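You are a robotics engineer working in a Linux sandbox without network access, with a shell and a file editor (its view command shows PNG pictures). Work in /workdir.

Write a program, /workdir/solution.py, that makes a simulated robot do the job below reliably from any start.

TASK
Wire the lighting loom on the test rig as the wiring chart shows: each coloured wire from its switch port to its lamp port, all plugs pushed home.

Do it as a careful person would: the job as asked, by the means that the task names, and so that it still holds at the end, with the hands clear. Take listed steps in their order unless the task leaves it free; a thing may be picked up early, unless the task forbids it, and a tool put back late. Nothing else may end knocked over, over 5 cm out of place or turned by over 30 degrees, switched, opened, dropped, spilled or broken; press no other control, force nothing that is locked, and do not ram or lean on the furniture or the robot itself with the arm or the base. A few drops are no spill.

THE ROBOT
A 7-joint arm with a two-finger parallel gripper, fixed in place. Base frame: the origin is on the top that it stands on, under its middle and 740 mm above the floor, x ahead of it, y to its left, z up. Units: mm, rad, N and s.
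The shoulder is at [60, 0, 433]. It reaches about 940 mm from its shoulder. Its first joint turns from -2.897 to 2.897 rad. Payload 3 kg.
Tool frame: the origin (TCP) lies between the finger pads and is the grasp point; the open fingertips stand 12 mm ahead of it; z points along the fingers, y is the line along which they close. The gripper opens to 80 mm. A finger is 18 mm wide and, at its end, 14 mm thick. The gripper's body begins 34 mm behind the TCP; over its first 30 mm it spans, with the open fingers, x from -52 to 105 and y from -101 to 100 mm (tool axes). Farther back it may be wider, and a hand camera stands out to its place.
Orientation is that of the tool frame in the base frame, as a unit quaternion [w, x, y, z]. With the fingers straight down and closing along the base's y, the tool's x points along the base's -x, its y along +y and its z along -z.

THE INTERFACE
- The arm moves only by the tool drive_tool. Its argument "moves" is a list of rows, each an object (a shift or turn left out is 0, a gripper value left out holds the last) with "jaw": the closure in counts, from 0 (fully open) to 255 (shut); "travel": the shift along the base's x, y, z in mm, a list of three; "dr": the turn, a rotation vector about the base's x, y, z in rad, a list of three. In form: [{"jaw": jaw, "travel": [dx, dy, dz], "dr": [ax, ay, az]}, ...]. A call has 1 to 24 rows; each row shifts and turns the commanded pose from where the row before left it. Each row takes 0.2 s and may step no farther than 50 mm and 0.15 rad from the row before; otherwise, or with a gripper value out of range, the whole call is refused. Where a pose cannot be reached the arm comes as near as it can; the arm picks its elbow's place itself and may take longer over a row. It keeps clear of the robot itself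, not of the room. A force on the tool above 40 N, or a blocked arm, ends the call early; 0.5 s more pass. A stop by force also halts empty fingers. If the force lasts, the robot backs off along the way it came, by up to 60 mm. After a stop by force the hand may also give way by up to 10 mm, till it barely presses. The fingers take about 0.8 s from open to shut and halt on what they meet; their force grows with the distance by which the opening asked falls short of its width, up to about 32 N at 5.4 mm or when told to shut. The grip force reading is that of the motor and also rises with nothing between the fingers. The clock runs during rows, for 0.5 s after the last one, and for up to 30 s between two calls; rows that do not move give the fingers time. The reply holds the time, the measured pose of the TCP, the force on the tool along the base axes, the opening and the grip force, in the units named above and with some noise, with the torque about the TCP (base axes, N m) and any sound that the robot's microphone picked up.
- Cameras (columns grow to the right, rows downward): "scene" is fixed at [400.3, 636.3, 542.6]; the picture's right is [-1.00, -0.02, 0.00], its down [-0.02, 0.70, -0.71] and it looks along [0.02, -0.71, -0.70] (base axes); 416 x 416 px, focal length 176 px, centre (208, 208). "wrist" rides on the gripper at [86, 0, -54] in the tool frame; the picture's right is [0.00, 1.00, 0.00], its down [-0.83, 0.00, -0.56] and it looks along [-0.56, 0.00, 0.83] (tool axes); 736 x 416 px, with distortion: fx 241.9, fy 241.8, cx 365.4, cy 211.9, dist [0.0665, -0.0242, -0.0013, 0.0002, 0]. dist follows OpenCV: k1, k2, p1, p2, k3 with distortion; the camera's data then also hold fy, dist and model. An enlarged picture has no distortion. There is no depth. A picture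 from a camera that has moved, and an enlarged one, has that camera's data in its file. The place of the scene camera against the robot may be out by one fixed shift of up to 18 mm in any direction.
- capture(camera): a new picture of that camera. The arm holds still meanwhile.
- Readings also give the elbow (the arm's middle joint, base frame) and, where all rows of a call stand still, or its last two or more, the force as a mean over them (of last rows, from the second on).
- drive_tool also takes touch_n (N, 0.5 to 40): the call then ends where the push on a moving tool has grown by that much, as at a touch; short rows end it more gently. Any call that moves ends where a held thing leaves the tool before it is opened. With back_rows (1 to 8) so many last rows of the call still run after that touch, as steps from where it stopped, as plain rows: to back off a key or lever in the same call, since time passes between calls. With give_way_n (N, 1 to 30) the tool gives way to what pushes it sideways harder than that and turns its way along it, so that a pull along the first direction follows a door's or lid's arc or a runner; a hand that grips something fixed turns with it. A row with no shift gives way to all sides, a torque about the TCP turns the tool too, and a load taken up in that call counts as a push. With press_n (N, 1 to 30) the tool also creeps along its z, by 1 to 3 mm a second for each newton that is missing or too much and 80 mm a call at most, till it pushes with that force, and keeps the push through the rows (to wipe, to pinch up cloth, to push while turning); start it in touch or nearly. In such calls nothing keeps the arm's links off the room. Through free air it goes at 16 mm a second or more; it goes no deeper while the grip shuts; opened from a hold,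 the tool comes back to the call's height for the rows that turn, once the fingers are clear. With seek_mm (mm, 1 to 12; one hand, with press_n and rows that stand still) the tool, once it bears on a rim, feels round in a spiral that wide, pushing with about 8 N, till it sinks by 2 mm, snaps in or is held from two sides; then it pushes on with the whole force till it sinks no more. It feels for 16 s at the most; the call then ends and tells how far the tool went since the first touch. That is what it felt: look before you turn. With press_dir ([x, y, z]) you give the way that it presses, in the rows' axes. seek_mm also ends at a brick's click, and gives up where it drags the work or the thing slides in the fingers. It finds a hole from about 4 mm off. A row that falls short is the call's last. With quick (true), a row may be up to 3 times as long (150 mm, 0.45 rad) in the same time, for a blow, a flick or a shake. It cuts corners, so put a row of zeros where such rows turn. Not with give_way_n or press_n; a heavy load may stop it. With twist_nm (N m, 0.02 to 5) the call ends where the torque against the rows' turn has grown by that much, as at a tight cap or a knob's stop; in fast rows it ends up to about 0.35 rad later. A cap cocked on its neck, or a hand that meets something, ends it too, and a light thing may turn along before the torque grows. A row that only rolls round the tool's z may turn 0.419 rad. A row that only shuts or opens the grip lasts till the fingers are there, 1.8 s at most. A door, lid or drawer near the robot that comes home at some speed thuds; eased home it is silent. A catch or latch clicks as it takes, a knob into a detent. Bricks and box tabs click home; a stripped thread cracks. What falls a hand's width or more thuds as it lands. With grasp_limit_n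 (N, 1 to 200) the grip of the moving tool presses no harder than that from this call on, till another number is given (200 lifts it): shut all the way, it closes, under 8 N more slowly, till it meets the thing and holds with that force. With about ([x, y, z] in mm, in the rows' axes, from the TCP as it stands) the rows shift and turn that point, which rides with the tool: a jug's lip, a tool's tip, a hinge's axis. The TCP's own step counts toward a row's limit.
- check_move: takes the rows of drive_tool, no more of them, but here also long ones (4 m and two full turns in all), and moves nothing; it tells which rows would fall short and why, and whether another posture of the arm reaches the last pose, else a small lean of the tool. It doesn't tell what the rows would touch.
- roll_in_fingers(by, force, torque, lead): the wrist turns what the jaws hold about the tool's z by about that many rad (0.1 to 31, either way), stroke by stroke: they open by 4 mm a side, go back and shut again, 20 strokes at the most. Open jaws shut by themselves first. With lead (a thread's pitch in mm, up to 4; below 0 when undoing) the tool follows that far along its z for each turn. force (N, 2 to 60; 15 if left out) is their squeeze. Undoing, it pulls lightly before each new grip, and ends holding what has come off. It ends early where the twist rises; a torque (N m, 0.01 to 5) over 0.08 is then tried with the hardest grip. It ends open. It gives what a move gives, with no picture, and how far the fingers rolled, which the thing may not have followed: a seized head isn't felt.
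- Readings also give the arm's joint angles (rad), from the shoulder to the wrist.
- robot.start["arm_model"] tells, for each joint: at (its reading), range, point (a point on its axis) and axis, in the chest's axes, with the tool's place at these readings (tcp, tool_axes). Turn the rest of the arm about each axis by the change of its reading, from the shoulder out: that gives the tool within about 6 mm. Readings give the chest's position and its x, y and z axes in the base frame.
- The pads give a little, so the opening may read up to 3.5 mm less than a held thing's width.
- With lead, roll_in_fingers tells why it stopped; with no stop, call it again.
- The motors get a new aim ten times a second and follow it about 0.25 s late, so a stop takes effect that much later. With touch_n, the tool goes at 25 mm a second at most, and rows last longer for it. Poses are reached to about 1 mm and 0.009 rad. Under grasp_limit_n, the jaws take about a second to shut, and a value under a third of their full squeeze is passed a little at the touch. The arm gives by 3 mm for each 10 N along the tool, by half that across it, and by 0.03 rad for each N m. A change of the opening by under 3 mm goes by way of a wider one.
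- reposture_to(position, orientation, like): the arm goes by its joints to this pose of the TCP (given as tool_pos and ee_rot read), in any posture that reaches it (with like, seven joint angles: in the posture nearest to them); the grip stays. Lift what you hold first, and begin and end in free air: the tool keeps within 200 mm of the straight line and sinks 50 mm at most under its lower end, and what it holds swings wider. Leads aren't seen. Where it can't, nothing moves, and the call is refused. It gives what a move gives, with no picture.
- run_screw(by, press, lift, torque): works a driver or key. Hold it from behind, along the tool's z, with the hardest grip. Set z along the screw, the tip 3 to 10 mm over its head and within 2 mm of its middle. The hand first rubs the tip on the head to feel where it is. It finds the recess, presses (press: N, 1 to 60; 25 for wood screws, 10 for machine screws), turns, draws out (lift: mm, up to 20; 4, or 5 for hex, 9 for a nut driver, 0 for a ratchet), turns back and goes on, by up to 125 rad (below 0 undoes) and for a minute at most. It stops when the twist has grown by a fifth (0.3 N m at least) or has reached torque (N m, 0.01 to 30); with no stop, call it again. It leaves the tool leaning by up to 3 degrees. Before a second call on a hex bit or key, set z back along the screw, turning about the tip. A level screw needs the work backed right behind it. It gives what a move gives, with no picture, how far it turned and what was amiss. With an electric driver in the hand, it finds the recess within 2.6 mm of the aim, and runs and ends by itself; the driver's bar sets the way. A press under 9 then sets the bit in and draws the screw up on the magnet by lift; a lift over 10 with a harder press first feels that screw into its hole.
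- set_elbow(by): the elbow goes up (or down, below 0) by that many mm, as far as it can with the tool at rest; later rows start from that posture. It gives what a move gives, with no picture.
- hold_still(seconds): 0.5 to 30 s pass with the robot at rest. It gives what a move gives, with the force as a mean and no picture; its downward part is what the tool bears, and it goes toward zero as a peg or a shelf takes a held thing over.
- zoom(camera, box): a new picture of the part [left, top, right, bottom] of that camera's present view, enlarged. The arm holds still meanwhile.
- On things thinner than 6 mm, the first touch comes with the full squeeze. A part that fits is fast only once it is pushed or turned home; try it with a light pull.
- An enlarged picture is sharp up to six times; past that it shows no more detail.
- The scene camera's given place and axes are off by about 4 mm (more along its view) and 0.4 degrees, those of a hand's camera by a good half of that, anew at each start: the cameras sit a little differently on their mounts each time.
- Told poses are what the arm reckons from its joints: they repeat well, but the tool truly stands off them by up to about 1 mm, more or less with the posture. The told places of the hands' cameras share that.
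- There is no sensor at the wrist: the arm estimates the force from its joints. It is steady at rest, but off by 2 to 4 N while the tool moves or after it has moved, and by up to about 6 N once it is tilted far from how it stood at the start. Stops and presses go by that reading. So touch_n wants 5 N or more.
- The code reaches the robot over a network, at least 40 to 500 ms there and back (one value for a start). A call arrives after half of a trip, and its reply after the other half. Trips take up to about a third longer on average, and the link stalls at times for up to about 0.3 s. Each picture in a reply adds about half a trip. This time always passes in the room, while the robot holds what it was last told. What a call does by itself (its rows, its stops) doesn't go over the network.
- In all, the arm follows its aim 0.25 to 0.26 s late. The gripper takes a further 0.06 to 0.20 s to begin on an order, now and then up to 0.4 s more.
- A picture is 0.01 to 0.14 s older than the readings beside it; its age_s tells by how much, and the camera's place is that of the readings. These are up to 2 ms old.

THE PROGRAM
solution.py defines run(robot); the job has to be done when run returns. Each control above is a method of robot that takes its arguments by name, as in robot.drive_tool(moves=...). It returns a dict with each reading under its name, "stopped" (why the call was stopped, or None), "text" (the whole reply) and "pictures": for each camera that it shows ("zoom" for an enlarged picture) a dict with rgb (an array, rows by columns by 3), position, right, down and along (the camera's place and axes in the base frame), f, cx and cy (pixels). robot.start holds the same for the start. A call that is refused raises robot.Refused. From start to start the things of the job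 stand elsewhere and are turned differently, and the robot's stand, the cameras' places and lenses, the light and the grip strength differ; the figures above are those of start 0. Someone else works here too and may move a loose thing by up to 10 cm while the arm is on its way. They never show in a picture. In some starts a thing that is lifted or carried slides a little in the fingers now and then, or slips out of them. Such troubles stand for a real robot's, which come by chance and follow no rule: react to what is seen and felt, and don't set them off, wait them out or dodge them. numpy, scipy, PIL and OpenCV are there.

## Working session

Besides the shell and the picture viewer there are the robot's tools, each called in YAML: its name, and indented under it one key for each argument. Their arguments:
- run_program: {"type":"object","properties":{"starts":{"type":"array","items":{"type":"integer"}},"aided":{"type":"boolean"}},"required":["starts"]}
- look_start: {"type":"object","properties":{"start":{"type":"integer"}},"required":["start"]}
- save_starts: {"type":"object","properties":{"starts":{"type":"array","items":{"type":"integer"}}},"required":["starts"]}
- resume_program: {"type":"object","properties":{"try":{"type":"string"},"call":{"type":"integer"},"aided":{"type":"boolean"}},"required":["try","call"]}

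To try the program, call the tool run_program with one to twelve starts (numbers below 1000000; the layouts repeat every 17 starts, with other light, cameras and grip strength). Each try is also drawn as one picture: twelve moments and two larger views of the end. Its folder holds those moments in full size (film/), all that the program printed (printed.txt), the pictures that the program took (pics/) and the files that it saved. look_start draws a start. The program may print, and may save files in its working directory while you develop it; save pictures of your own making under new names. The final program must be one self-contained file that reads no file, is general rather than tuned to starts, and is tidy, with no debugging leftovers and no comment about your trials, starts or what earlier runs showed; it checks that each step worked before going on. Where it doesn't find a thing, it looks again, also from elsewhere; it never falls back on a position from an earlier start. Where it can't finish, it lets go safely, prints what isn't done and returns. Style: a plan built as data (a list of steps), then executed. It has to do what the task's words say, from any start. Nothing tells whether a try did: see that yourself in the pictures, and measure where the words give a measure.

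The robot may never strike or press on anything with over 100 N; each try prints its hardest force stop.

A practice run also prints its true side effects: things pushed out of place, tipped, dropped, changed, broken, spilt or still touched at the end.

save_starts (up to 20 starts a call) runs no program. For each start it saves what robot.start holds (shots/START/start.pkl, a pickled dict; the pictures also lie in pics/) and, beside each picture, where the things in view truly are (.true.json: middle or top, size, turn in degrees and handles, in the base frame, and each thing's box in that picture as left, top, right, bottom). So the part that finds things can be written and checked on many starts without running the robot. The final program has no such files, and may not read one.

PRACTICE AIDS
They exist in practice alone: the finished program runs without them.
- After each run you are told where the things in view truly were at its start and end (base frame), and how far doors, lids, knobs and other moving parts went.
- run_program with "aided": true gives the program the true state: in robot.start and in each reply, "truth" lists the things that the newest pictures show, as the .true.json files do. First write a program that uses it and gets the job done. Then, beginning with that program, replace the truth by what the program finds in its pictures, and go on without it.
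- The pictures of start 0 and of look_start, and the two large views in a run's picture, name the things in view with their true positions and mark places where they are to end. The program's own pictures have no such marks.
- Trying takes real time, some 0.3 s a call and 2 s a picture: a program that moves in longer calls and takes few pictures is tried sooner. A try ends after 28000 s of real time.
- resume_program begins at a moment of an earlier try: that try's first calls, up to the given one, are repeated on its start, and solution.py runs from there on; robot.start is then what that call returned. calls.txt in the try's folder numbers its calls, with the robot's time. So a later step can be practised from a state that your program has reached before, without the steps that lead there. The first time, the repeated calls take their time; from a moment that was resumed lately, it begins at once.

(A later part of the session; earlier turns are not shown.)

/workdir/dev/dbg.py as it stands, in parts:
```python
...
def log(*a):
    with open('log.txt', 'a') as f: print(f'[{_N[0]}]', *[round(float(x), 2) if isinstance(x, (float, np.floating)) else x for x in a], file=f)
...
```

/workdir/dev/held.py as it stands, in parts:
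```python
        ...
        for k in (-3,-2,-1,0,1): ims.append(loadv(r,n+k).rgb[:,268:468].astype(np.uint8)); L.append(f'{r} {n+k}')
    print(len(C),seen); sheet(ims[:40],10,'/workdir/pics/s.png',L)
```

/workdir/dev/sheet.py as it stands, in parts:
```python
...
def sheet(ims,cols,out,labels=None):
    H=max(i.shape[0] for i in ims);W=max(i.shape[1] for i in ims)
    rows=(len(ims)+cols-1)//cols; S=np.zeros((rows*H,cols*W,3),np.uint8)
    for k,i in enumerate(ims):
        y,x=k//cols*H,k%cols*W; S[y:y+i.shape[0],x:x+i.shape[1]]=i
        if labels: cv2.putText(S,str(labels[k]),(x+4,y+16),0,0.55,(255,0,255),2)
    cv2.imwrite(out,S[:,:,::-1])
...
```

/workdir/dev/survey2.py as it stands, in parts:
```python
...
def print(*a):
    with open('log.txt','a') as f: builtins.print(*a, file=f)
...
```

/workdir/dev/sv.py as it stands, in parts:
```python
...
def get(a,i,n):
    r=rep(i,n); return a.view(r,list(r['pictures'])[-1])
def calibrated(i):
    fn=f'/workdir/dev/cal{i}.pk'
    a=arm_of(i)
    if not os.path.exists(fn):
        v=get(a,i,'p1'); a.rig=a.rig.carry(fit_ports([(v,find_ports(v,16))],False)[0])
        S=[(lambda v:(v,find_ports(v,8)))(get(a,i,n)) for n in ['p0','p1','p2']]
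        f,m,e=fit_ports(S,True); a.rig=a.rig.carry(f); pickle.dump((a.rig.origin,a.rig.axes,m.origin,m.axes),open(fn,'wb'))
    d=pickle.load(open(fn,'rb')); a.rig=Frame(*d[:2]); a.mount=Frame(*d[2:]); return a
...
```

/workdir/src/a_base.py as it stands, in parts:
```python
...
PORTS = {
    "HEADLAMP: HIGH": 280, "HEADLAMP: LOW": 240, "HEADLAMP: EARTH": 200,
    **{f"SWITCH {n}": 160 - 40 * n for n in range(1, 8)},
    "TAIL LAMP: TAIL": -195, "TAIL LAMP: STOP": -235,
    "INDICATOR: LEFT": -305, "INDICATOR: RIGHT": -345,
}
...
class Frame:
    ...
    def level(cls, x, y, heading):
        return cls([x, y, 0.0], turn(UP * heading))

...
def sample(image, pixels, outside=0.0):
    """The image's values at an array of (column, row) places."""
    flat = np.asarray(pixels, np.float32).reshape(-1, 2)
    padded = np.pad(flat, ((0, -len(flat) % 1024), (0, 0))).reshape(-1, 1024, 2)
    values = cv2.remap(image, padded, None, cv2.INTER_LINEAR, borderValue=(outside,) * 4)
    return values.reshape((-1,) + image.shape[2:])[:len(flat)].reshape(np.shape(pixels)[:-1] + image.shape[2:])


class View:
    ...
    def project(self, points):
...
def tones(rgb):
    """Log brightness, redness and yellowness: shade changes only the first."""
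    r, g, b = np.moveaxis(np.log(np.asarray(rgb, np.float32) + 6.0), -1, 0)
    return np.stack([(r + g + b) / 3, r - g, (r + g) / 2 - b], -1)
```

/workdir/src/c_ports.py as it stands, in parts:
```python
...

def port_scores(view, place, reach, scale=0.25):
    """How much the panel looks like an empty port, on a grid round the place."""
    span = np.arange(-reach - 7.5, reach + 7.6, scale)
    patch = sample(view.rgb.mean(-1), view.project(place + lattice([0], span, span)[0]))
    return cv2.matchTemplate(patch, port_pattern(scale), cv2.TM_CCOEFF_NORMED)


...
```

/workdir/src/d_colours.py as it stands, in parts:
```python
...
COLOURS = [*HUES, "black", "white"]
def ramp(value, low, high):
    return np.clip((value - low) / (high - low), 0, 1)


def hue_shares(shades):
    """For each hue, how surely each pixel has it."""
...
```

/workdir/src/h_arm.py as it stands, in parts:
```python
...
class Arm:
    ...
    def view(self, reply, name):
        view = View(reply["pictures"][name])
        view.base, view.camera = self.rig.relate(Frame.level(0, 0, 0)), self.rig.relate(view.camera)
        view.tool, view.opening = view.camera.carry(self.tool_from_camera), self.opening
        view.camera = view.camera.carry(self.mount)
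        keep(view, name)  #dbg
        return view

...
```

run_program:
  starts: [0]
  aided: true

```text
start 0: the program ran to its end; ended at 134 s after 89 calls; force stops 0; side effects: loom yellow wire a is still touched; picture: runs/011_start0/film.png
truly, at the start (base frame, mm): blue wire middle [653.0, 375.0, 2.0]; blue bullet plug middle [781.0, 334.0, 6.0], turned -117.0 degrees; blue bullet plug middle [762.0, 296.0, 6.0], turned -117.0 degrees; black wire middle [591.0, 307.0, 2.0]; black bullet plug middle [701.0, 230.0, 6.0], turned -134.0 degrees; black bullet plug middle [672.0, 200.0, 6.0], turned -134.0 degrees; white wire middle [517.0, 280.0, 2.0]; white bullet plug middle [599.0, 173.0, 6.0], turned -152.0 degrees; white bullet plug middle [562.0, 153.0, 6.0], turned -152.0 degrees; yellow wire middle [445.0, 197.0, 2.0]; yellow bullet plug middle [551.0, 114.0, 6.0], turned -137.0 degrees; yellow bullet plug middle [520.0, 86.0, 6.0], turned -137.0 degrees; green wire middle [344.0, 152.0, 2.0]; green bullet plug middle [465.0, 91.0, 6.0], turned -125.0 degrees; green bullet plug middle [440.0, 57.0, 6.0], turned -125.0 degrees; red wire middle [319.0, 69.0, 3.0]
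truly, at the end (base frame, mm): blue wire middle [653.0, 375.0, 2.0]; blue bullet plug middle [781.0, 334.0, 6.0], turned -117.0 degrees; blue bullet plug middle [762.0, 296.0, 6.0], turned -117.0 degrees; black wire middle [591.0, 307.0, 2.0]; black bullet plug middle [701.0, 230.0, 6.0], turned -134.0 degrees; black bullet plug middle [672.0, 200.0, 6.0], turned -134.0 degrees; white wire middle [517.0, 280.0, 2.0]; white bullet plug middle [599.0, 173.0, 6.0], turned -152.0 degrees; white bullet plug middle [562.0, 153.0, 6.0], turned -152.0 degrees; yellow wire middle [523.0, 212.0, 10.0]; yellow bullet plug middle [623.0, 105.0, 39.0], turned -136.0 degrees; yellow bullet plug middle [520.0, 82.0, 6.0], turned -163.0 degrees; green wire middle [344.0, 152.0, 2.0]; red wire middle [319.0, 69.0, 3.0]; orange wire middle [284.0, 25.0, 2.0]; wiring chart middle [694.0, -57.0, 188.0], turned -135.0 degrees
```

```bash
cd /workdir; cat runs/011_start0/log.txt | cut -c1-420
```

```text
[9] calib [-0.6 -0.1  0. ] [ 1.1  0.4 -0.9] 0.13
[12] inspect yel(-58,-5,5.5 h-2 p0.02) yel(-59,-47,5.4 h-2 p0.02)
[12] grip cost 0.0 [-21.    0.    9.8] skew 0.00 lean 0.30 20 None 11.0
[13]   recheck 0.93 [ 0.8  0.  -1.5]
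[13]   down [-0.3 -0.3  0.2] [ 0.5 -1.1 -1.4]
[15]   shut 10.3 [-0.3 -0.3  0.2] [ 0.7 -1.1 -1.5]
[16] [ 0.  40.2 39.8]
[16] offset 0 0 [-16.8   0.    0.1]
[16]    ! None snap [-21.   39.7  49.6] [-11.1  -4.6   3.9]
[16]    -> snap [ 0.3 -0.4 -0.4] [-10.3  -5.4   4.4] 10.3
[17]       pull 1.0 0.21 -3.11 snap
[17]       pull 0.0 0.29 -1.13 snap
[17]       pull -1.0 0.21 0.85 snap
[17]       pull -2.0 0.21 3.82 snap
[17]       pull -3.0 0.0 7.0 snap
[17]       pull -4.0 -0.07 6.86 snap
[17]       pull -5.0 -1.69 6.93 snap
[17]       pull -6.0 -2.76 7.14 snap
[17]       pull -7.0 -5.51 2.76 snap
[17]    ! None pop [-38.4  40.1  51. ] [-3.1 -0.4  0.1]
[17] offset 0 1.5 [-17.1   0.    1. ]
[17]    ! None snap [-20.9  39.5  50.1] [-12.9  -1.9  -0.4]
[17]    -> snap [ 0.4 -0.6  0.1] [-9.8 -1.5 -0.5] 10.3
[18]    ! None pop [-37.9  39.9  48.4] [-2.4 -0.7  0.9]
[18] offset 0 -1.5 [-16.6  -0.2  -1.6]
[18]    ! None snap [-21.   39.7  48.9] [-13.1  -3.4   5.1]
[18]    -> snap [ 0.3 -0.4 -1.1] [-10.7  -2.7   4.2] 10.3
[19]    ! None pop [-38.1  41.9  49.9] [-1.5 -1.5 -0.5]
[19] offset 1.5 0 [-16.8   1.9  -0.1]
[19]    ! None snap [-21.   39.9  49. ] [-11.9  -5.2   2.1]
[19]    -> snap [ 0.2 -0.2 -1. ] [-10.5  -3.7   2.6] 10.1
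[20]    ! None pop [-38.7  38.7  50.3] [-1.4 -0.7  1.3]
[20] offset -1.5 0 [-17.5  -1.3   0.3]
[20]    ! None snap [-20.8  39.2  49.5] [-12.1  -0.1   2.3]
[20]    -> snap [ 0.4 -0.8 -0.5] [-10.7   0.6   1. ] 10.1
[21]    ! None pop [-38.3  40.1  52.4] [ 0.4 -0.7 -0.2]
[21] offset 0 2.5 [-17.    0.1   2.4]
[21]    ! None snap [-20.9  39.7  50.6] [-12.9  -2.9  -1.5]
[21]    -> snap [ 0.4 -0.3  0.6] [-13.4  -2.2  -1.3] 10.1
[22]    ! None pop [-38.1  40.4  47.7] [ 0.  -2.4  1.1]
[22] offset 0 -2.5 [-16.9   0.4  -2.3]
[22]    ! TOUCH8 None [-34.1  40.4  47.9] [-1.6 -1.9  2.5]
[22]    ->  [-12.9   0.3  -2.1] [-1.6  0.5  1.4] 10.1
[23]    ! stopped in row 3: it sank and bears again, or is held from two sides; the commanded pose is now the measured one snap [-20.5  39.9  50. ] [-2.2 -1.3  0.4]
[23]    seek 4.1 snap [ 0.7 -0.1 -0. ] [-2.2  1.1 -0.7] t: 94.2 tool_pos: [615.6, 114.3, 50.0] ee_rot: [0.124, 0.383, 0.913, -0.061] ft_force: [-2.5, 0.6, 0.4] mean force: [-8.27, 5.31, 1.77] ft_torque: [0.12, -0.06, 0.0] opening: 10.1 finger_force: 32.2 joint angles: [0.635, 0.846, -0.36, 2.107, 0.021, 0.133, 1.176] elbow: [308.9, 147.0, 585.0] joints a
[24]    ! None pop [-38.4  42.   50.1] [-0.8 -1.8 -0.9]
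[24] offset 2.5 0 [-17.2   1.9   0.1]
[24]    ! TOUCH8 None [-34.5  42.8  49. ] [-3.3 -2.5  0. ]
[24]    ->  [-13.2   2.8  -1. ] [-2.5 -0.8  0.9] 10.1
[25]    ! stopped in row 3: it sank and bears again, or is held from two sides; the commanded pose is now the measured one snap [-20.3  39.5  49.4] [-1.7  0.4  1. ]
[25]    seek 6.4 snap [ 1.  -0.5 -0.6] [-0.9  2.2  1.9] 
[26]    ! None pop [-38.4  40.1  53.8] [-1.4  0.4 -0.2]
[26] offset 0 3.5 [-17.2   0.1   3.8]
[26]    ! TOUCH9 None [-34.5  40.9  53.2] [-2.5  1.3  1.8]
[26]    ->  [-13.2   0.8   3.2] [-1.1  0.9  2. ] 10.1
[27]    ! stopped in row 3: it sank and bears again, or is held from two sides; the commanded pose is now the measured one snap [-20.4  39.8  51. ] [-2.8 -2.3  1.2]
[27]    seek 5.5 snap [ 0.9 -0.2  1. ] [-1.4 -2.7  1.4] 
[28]    ! None pop [-37.9  39.6  46.6] [-2.1 -1.8  1.4]
[28] offset 0 -3.5 [-16.6  -0.5  -3.4]
[28]    ! TOUCH8 None [-34.4  40.2  46.3] [-2.8 -1.3  0.7]
[28]    ->  [-13.2   0.2  -3.7] [-0.7  0.6 -0.7] 10.1
[29]    ! stopped in row 3: it sank and bears again, or is held from two sides; the commanded pose is now the measured one snap [-20.4  39.5  49.2] [-2.2 -1.5  1.1]
[29]    seek 4.9 snap [ 0.9 -0.5 -0.8] [-0.1  0.4 -0.3] 
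[30]    ! None pop [-38.4  40.1  49.9] [ 0.1 -2.1  1.2]
[30] offset 0 0 [-17.1   0.   -0.1]
[30]    ! None snap [-20.8  39.5  49.1] [-10.4  -2.3   0.3]
[30]    -> snap [ 0.5 -0.6 -0.9] [-10.5  -0.2  -0.9] 10.1
```

```bash
cd /workdir/dev && cat > t12.py <<'EOF'
from sv import *
ims=[]
for i in [0,5,7,11,14,16]:
    a=calibrated(i); v=get(a,i,'chart')
    z,y=np.meshgrid(np.arange(380,70,-.6),np.arange(200,-250,-.6),indexing='ij')
    P=np.stack([95+(z-90)*33/280,y,z],-1); im=sample(v.rgb,v.project(P)).astype(np.uint8).copy()
    for zz in range(80,380,20): cv2.putText(im,f'-{zz}',(0,int((380-zz)/.6)+4),0,.35,(255,0,255))
    for yy in range(-240,200,20): cv2.putText(im,f'|{yy}',(int((200-yy)/.6)-1,510),0,.3,(255,0,255))
    ims.append(im)
sheet(ims,2,'/workdir/pics/s.png')
EOF
python3 t12.py
```

```text
(no output)
```

View /workdir/pics/s.png

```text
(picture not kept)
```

```bash
cd /workdir && cat > src/f_chart.py <<'EOF'
# ---------------------------------------------------------------- reading the chart

LAMP_PORTS = [name for name in PORTS if not name.startswith("SWITCH")]
LETTER_WIDTHS = {"I ": 10, ":": 12, "FLT": 22, "EPS": 24, "ACDHNR": 26, "GO": 28, "M": 30, "W": 34}


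def on_chart(y, z):
    """Points of the board that leans behind the rig."""
    y, z = np.meshgrid(y, z)
    return np.stack([64 + 0.32 * z, y, z], -1)


def cropped(ink, size):
    rows, columns = np.nonzero(ink > 0.35)
    part = ink[rows.min():rows.max() + 1, columns.min():columns.max() + 1]
    return cv2.resize(part, size, interpolation=cv2.INTER_AREA)


def lettering(text):
    """The text in bold capitals."""
    cells = []
    for letter in text:
        cell = np.zeros((25, next(w for group, w in LETTER_WIDTHS.items() if letter in group)), np.float32)
        if letter == ":":
            cell[7:12, 4:8] = cell[20:, 4:8] = 1
        elif letter != " ":
            glyph = cv2.putText(np.zeros((130, 130), np.uint8), letter, (12, 110), cv2.FONT_HERSHEY_SIMPLEX, 4, 1, 16)
            margin = 0 if letter in "ATW" else 2
            cell[:, margin:cell.shape[1] - margin] = cropped(np.float32(glyph), (cell.shape[1] - 2 * margin, 25))
        cells.append(cell)
    return np.hstack(cells)


def text_likeness(ink, text):
    pair = [cv2.GaussianBlur(cropped(line, (200, 16)), (0, 0), 1.3) for line in (ink, lettering(text))]
    return np.corrcoef(pair[0].ravel(), pair[1].ravel())[0, 1]


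def text_lines(ink):
    """The long lines of print, from the top down: each one's row and its ink, set level."""
    letters = ndimage.binary_opening(ink > 0.35, np.ones((7, 1)))
    labels, count = ndimage.label(ndimage.maximum_filter(letters, (3, 25)))
    lines = []
    for label in range(1, count + 1):
        rows, columns = np.nonzero(labels == label)
        if np.ptp(columns) > 200 and np.ptp(rows) < 50:
            slope = np.polyfit(columns, rows, 1)[0]
            shear = np.array([[1, 0, 0], [-slope, 1, slope * columns.mean()]])
            lines.append((rows.mean(), cv2.warpAffine(ink * (labels == label), shear, ink.shape[::-1])))
    return sorted(lines, key=lambda line: line[0])


def parse_chart(view):
    """For each colour its switch port and its lamp port, or None if the picture leaves doubt."""
    rgb = sample(view.rgb, view.project(on_chart(np.arange(70, -226, -0.5), np.arange(330, 100, -0.5))))
    paper = cv2.blur(ndimage.grey_closing(cv2.blur(rgb, (3, 3)), (45, 1, 1)), (15, 15))
    ink = 1 - rgb.mean(-1) / (paper.mean(-1) + 1)
    lines = text_lines(np.ascontiguousarray(ink[:, 258:]))[-len(LAMP_PORTS):]
    if len(lines) < len(LAMP_PORTS):
        return None
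    shades = np.median((tones(rgb) - tones(paper))[:, :70], 1)
    swatches = np.array([np.median(shades[int(row) - 4:int(row) + 5], 0) for row, _ in lines])
    hues = np.array(list(hue_shares(swatches).values()))
    dark, plain = ramp(-swatches[:, 0], 0.3, 0.8), 1 - hues.sum(0)
    colour_scores = np.column_stack([*hues, plain * dark, plain * (1 - dark)])
    port_scores = np.array([[text_likeness(line, name) for name in LAMP_PORTS] for _, line in lines])
    (rows, colours), (_, lamps) = (linear_sum_assignment(-scores) for scores in (colour_scores, port_scores))
    log("chart", colour_scores[rows, colours].min(), (100 * port_scores[rows, lamps]).round(), (100 * np.sort(port_scores)[:, -2]).round())  #dbg
    if colour_scores[rows, colours].min() < 0.5 or port_scores[rows, lamps].min() < 0.5:
        return None
    return {COLOURS[colour]: (f"SWITCH {row + 1}", LAMP_PORTS[lamp]) for row, colour, lamp in zip(rows, colours, lamps)}


EOF
sed -i 's/port_scores/lamp_scores/g' src/f_chart.py
cat > dev/t12.py <<'EOF'
from sv import *
R=[]
for i in range(17):
    a=calibrated(i); R.append(parse_chart(get(a,i,'chart')))
print(R[0],[r==R[0] for r in R])
EOF
cd dev; python3 t12.py
```

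```text
None [True, True, True, True, True, True, True, True, True, True, True, True, True, True, True, True, True]
```

```bash
cd /workdir/dev && cat > t13.py <<'EOF'
from sv import *
ims=[]
for i in (0,5):
    a=calibrated(i); view=get(a,i,'chart')
    rgb = sample(view.rgb, view.project(on_chart(np.arange(70, -226, -0.5), np.arange(330, 100, -0.5))))
    paper = cv2.blur(ndimage.grey_closing(cv2.blur(rgb, (3, 3)), (45, 1, 1)), (15, 15))
    ink = 1 - rgb.mean(-1) / (paper.mean(-1) + 1)
    L=lettering('HEADLAMP: EARTH'); L2=lettering('INDICATOR: RIGHT')
    m=ndimage.binary_opening(ink > 0.35, np.ones((7, 1)))*1.; m2=ink.clip(0,1); m2[:25,:L.shape[1]]=L; m2[-25:,:L2.shape[1]]=L2
    ims+=[rgb.astype(np.uint8),np.uint8(m2[...,None]*[255,255,255]),np.uint8(m[...,None]*[255,255,255])]
    print([r for r,_ in text_lines(np.ascontiguousarray(ink[:, 258:]))])
sheet(ims,3,'/workdir/pics/s.png')
EOF
python3 t13.py
```

```text
[np.float64(49.42267587017183), np.float64(110.35456389452332), np.float64(232.84155339805827), np.float64(294.03630560542587), np.float64(416.7932428530176)]
[np.float64(51.04914992272025), np.float64(112.40840163934426), np.float64(234.84979079497907), np.float64(296.1033591731266)]
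```

View /workdir/pics/s.png

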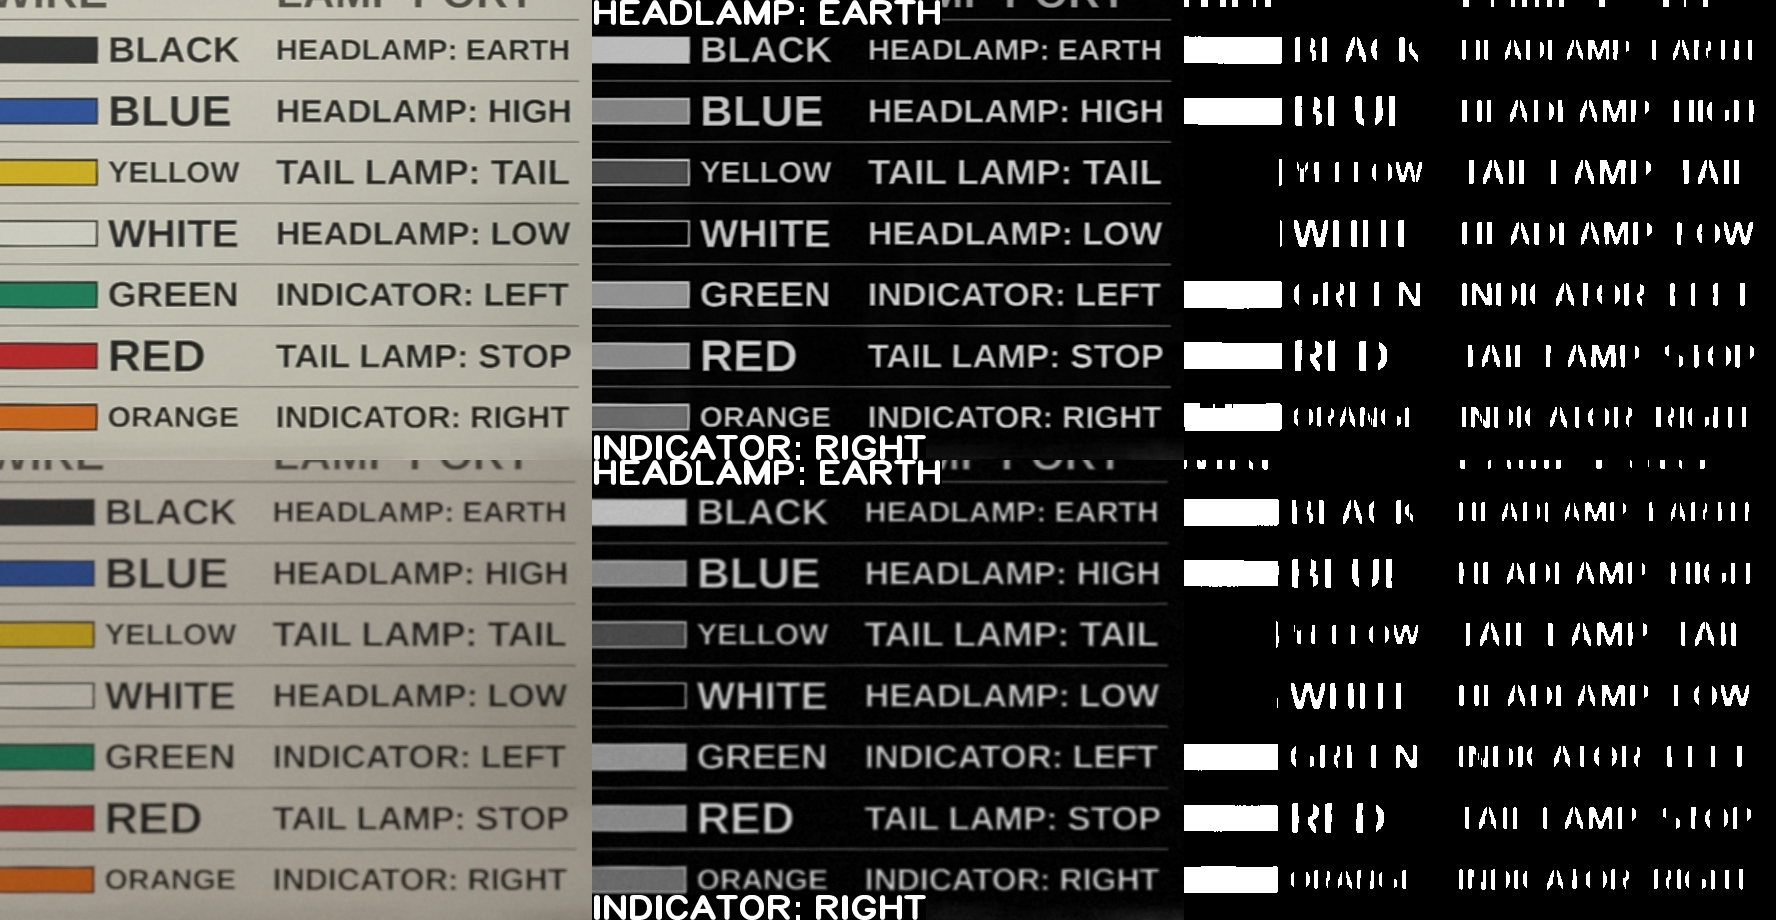

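```bash
cd /workdir && sed -i 's/(3, 25)/(3, 41)/; s/\[:, :70\], 1)/[:, 25:75], 1)/' src/f_chart.py && cd dev && python3 t12.py
```

```text
chart 1.0 [94. 95. 89. 95. 94. 85. 94.] [19. 64. 31. 60. 19. 17. 23.]
chart 0.0 [ 2. 72. 38.  8. 41.  0. 10.] [10.  9. 29.  8. 28.  3. 16.]
chart 1.0 [95. 93. 89. 95. 93. 86. 93.] [20. 68. 31. 60. 20. 19. 24.]
chart 1.0 [95. 94. 87. 94. 92. 83. 93.] [19. 63. 32. 63. 19. 19. 25.]
chart 1.0 [95. 94. 86. 93. 93. 79. 93.] [19. 66. 32. 57. 19. 21. 23.]
chart 1.0 [-9. 94. 87. 45. 94.  3. 93.] [ 5. 67. 33. 17. 18.  5. 26.]
chart 1.0 [95. 95. 88. 94. 93. 85. 93.] [19. 63. 31. 60. 20. 18. 24.]
chart 1.0 [95. 95. 90. 93. 92. 86. 90.] [18. 64. 31. 60. 19. 18. 19.]
chart 1.0 [94. 33. 87. 93. 92. 85. 91.] [17. 29. 33. 58. 20. 19. 21.]
chart 1.0 [94. 96. 84. 95. 90. 80. 91.] [18. 61. 34. 65. 22. 18. 24.]
chart 1.0 [95. 95. 84. 94. 92. 80. 93.] [19. 60. 34. 59. 20. 19. 24.]
chart 1.0 [95. 95. 90. 94. 93. 88. 93.] [19. 64. 30. 59. 18. 17. 22.]
chart 1.0 [93. 95. 87. 92. 93. 84. 91.] [21. 62. 33. 59. 19. 19. 22.]
{'black': ('SWITCH 1', 'HEADLAMP: EARTH'), 'blue': ('SWITCH 2', 'HEADLAMP: HIGH'), 'yellow': ('SWITCH 3', 'TAIL LAMP: TAIL'), 'white': ('SWITCH 4', 'HEADLAMP: LOW'), 'green': ('SWITCH 5', 'INDICATOR: LEFT'), 'red': ('SWITCH 6', 'TAIL LAMP: STOP'), 'orange': ('SWITCH 7', 'INDICATOR: RIGHT')} [True, False, True, True, False, True, False, True, True, False, False, True, True, False, True, True, False]
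```

```bash
cd /workdir && python3 - <<'EOF'
p='/workdir/src/f_chart.py'; s=open(p).read()
s=s.replace("np.arange(70, -226, -0.5), np.arange(330, 100, -0.5)","np.arange(80, -250, -0.5), np.arange(335, 95, -0.5)")
s=s.replace('''    lines = text_lines(np.ascontiguousarray(ink[:, 258:]))[-len(LAMP_PORTS):]
''','''    gutter = 230 + ndimage.uniform_filter1d(ink[40:-40].mean(0), 31)[230:330].argmin()
    lines = text_lines(np.ascontiguousarray(ink[:, gutter:gutter + 326]))[-len(LAMP_PORTS):]
''').replace("[:, 25:75], 1)","[:, gutter - 225:gutter - 175], 1)")
open(p,'w').write(s)
EOF
cd dev && python3 t12.py
```

```text
chart 1.0 [95. 89. 95. 94. 85. 94. -8.] [ 64.  31.  60.  19.  17.  23. -10.]
chart 1.0 [96. 95. 83. 94. 92. 84. 93.] [20. 61. 34. 65. 18. 19. 25.]
chart 1.0 [95. 93. 89. 95. 93. 86. 93.] [20. 68. 31. 60. 20. 19. 24.]
chart 1.0 [94. 87. 94. 92. 83. 93. -7.] [63. 32. 63. 19. 19. 25. -7.]
chart 0.028499007 [94. 88. 93. 93. 88. 94. -7.] [66. 31. 57. 20. 17. 24.  4.]
chart 1.0 [95. 94. 86. 93. 93. 79. 93.] [19. 66. 32. 57. 19. 21. 23.]
chart 1.0 [94. 94. 87. 94. 94. 91. 93.] [19. 67. 33. 59. 18. 16. 25.]
chart 0.9726385 [ 95.  88.  94.  93.  85.  93. -11.] [ 63.  31.  60.  20.  18.  24. -11.]
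chart 0.89842784 [ 95.  90.  93.  92.  86.  90. -14.] [ 64.  31.  60.  19.  18.  19. -12.]
chart 0.0 [ 94.  87.  93.  92.  85.  91. -10.] [ 17.  33.  58.  20.  19.  21. -10.]
chart 1.0 [ 95.  92.  93.  94.  85.  94. -13.] [ 66.  28.  55.  18.  17.  26. -10.]
chart 1.0 [94. 96. 84. 95. 90. 80. 91.] [18. 61. 34. 64. 22. 19. 24.]
chart 1.0 [95. 96. 84. 94. 92. 80. 93.] [19. 60. 34. 59. 20. 19. 24.]
chart 1.0 [ 94.  89.  94.  93.  87.  93. -13.] [ 66.  29.  56.  19.  17.  23. -13.]
chart 1.0 [95. 95. 90. 94. 93. 88. 93.] [19. 64. 30. 59. 18. 17. 22.]
chart 0.78200805 [95. 87. 92. 93. 84. 91. -8.] [ 62.  33.  59.  19.  19.  22. -10.]
chart 0.84853446 [ 93.  89.  93.  94.  90.  93. -13.] [ 68.  30.  54.  18.  17.  22. -11.]
None [True, False, False, True, True, False, False, True, True, True, True, False, False, True, False, True, True]
```

```bash
cd /workdir && python3 - <<'EOF'
p='/workdir/src/f_chart.py'; s=open(p).read()
s=s.replace('''    lines = text_lines(np.ascontiguousarray(ink[:, gutter:gutter + 326]))[-len(LAMP_PORTS):]
    if len(lines) < len(LAMP_PORTS):
''','''    lines = [(row, [text_likeness(line, name) for name in LAMP_PORTS])
             for row, line in text_lines(np.ascontiguousarray(ink[:, gutter:gutter + 326]))]
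    lines = [(row, likeness) for row, likeness in lines if max(likeness) > 0.5]
    if len(lines) != len(LAMP_PORTS):
''').replace("np.array([[text_likeness(line, name) for name in LAMP_PORTS] for _, line in lines])","np.array([likeness for _, likeness in lines])")
s=s.replace("rows, columns = np.nonzero(ink > 0.35)\n    part","rows, columns = np.nonzero(ink > 0.45 * ink.max())\n    part")
open(p,'w').write(s)
EOF
cd dev && python3 t12.py | tail -4
```

```text
chart 1.0 [95. 95. 85. 94. 93. 81. 93.] [19. 64. 33. 59. 18. 19. 22.]
chart 1.0 [93. 95. 89. 92. 92. 84. 91.] [21. 62. 30. 59. 20. 19. 22.]
chart 1.0 [94. 92. 92. 91. 94. 88. 93.] [19. 68. 28. 55. 18. 15. 22.]
{'black': ('SWITCH 1', 'HEADLAMP: EARTH'), 'blue': ('SWITCH 2', 'HEADLAMP: HIGH'), 'yellow': ('SWITCH 3', 'TAIL LAMP: TAIL'), 'white': ('SWITCH 4', 'HEADLAMP: LOW'), 'green': ('SWITCH 5', 'INDICATOR: LEFT'), 'red': ('SWITCH 6', 'TAIL LAMP: STOP'), 'orange': ('SWITCH 7', 'INDICATOR: RIGHT')} [True, True, True, True, True, True, True, True, True, False, True, True, True, True, True, True, True]
```

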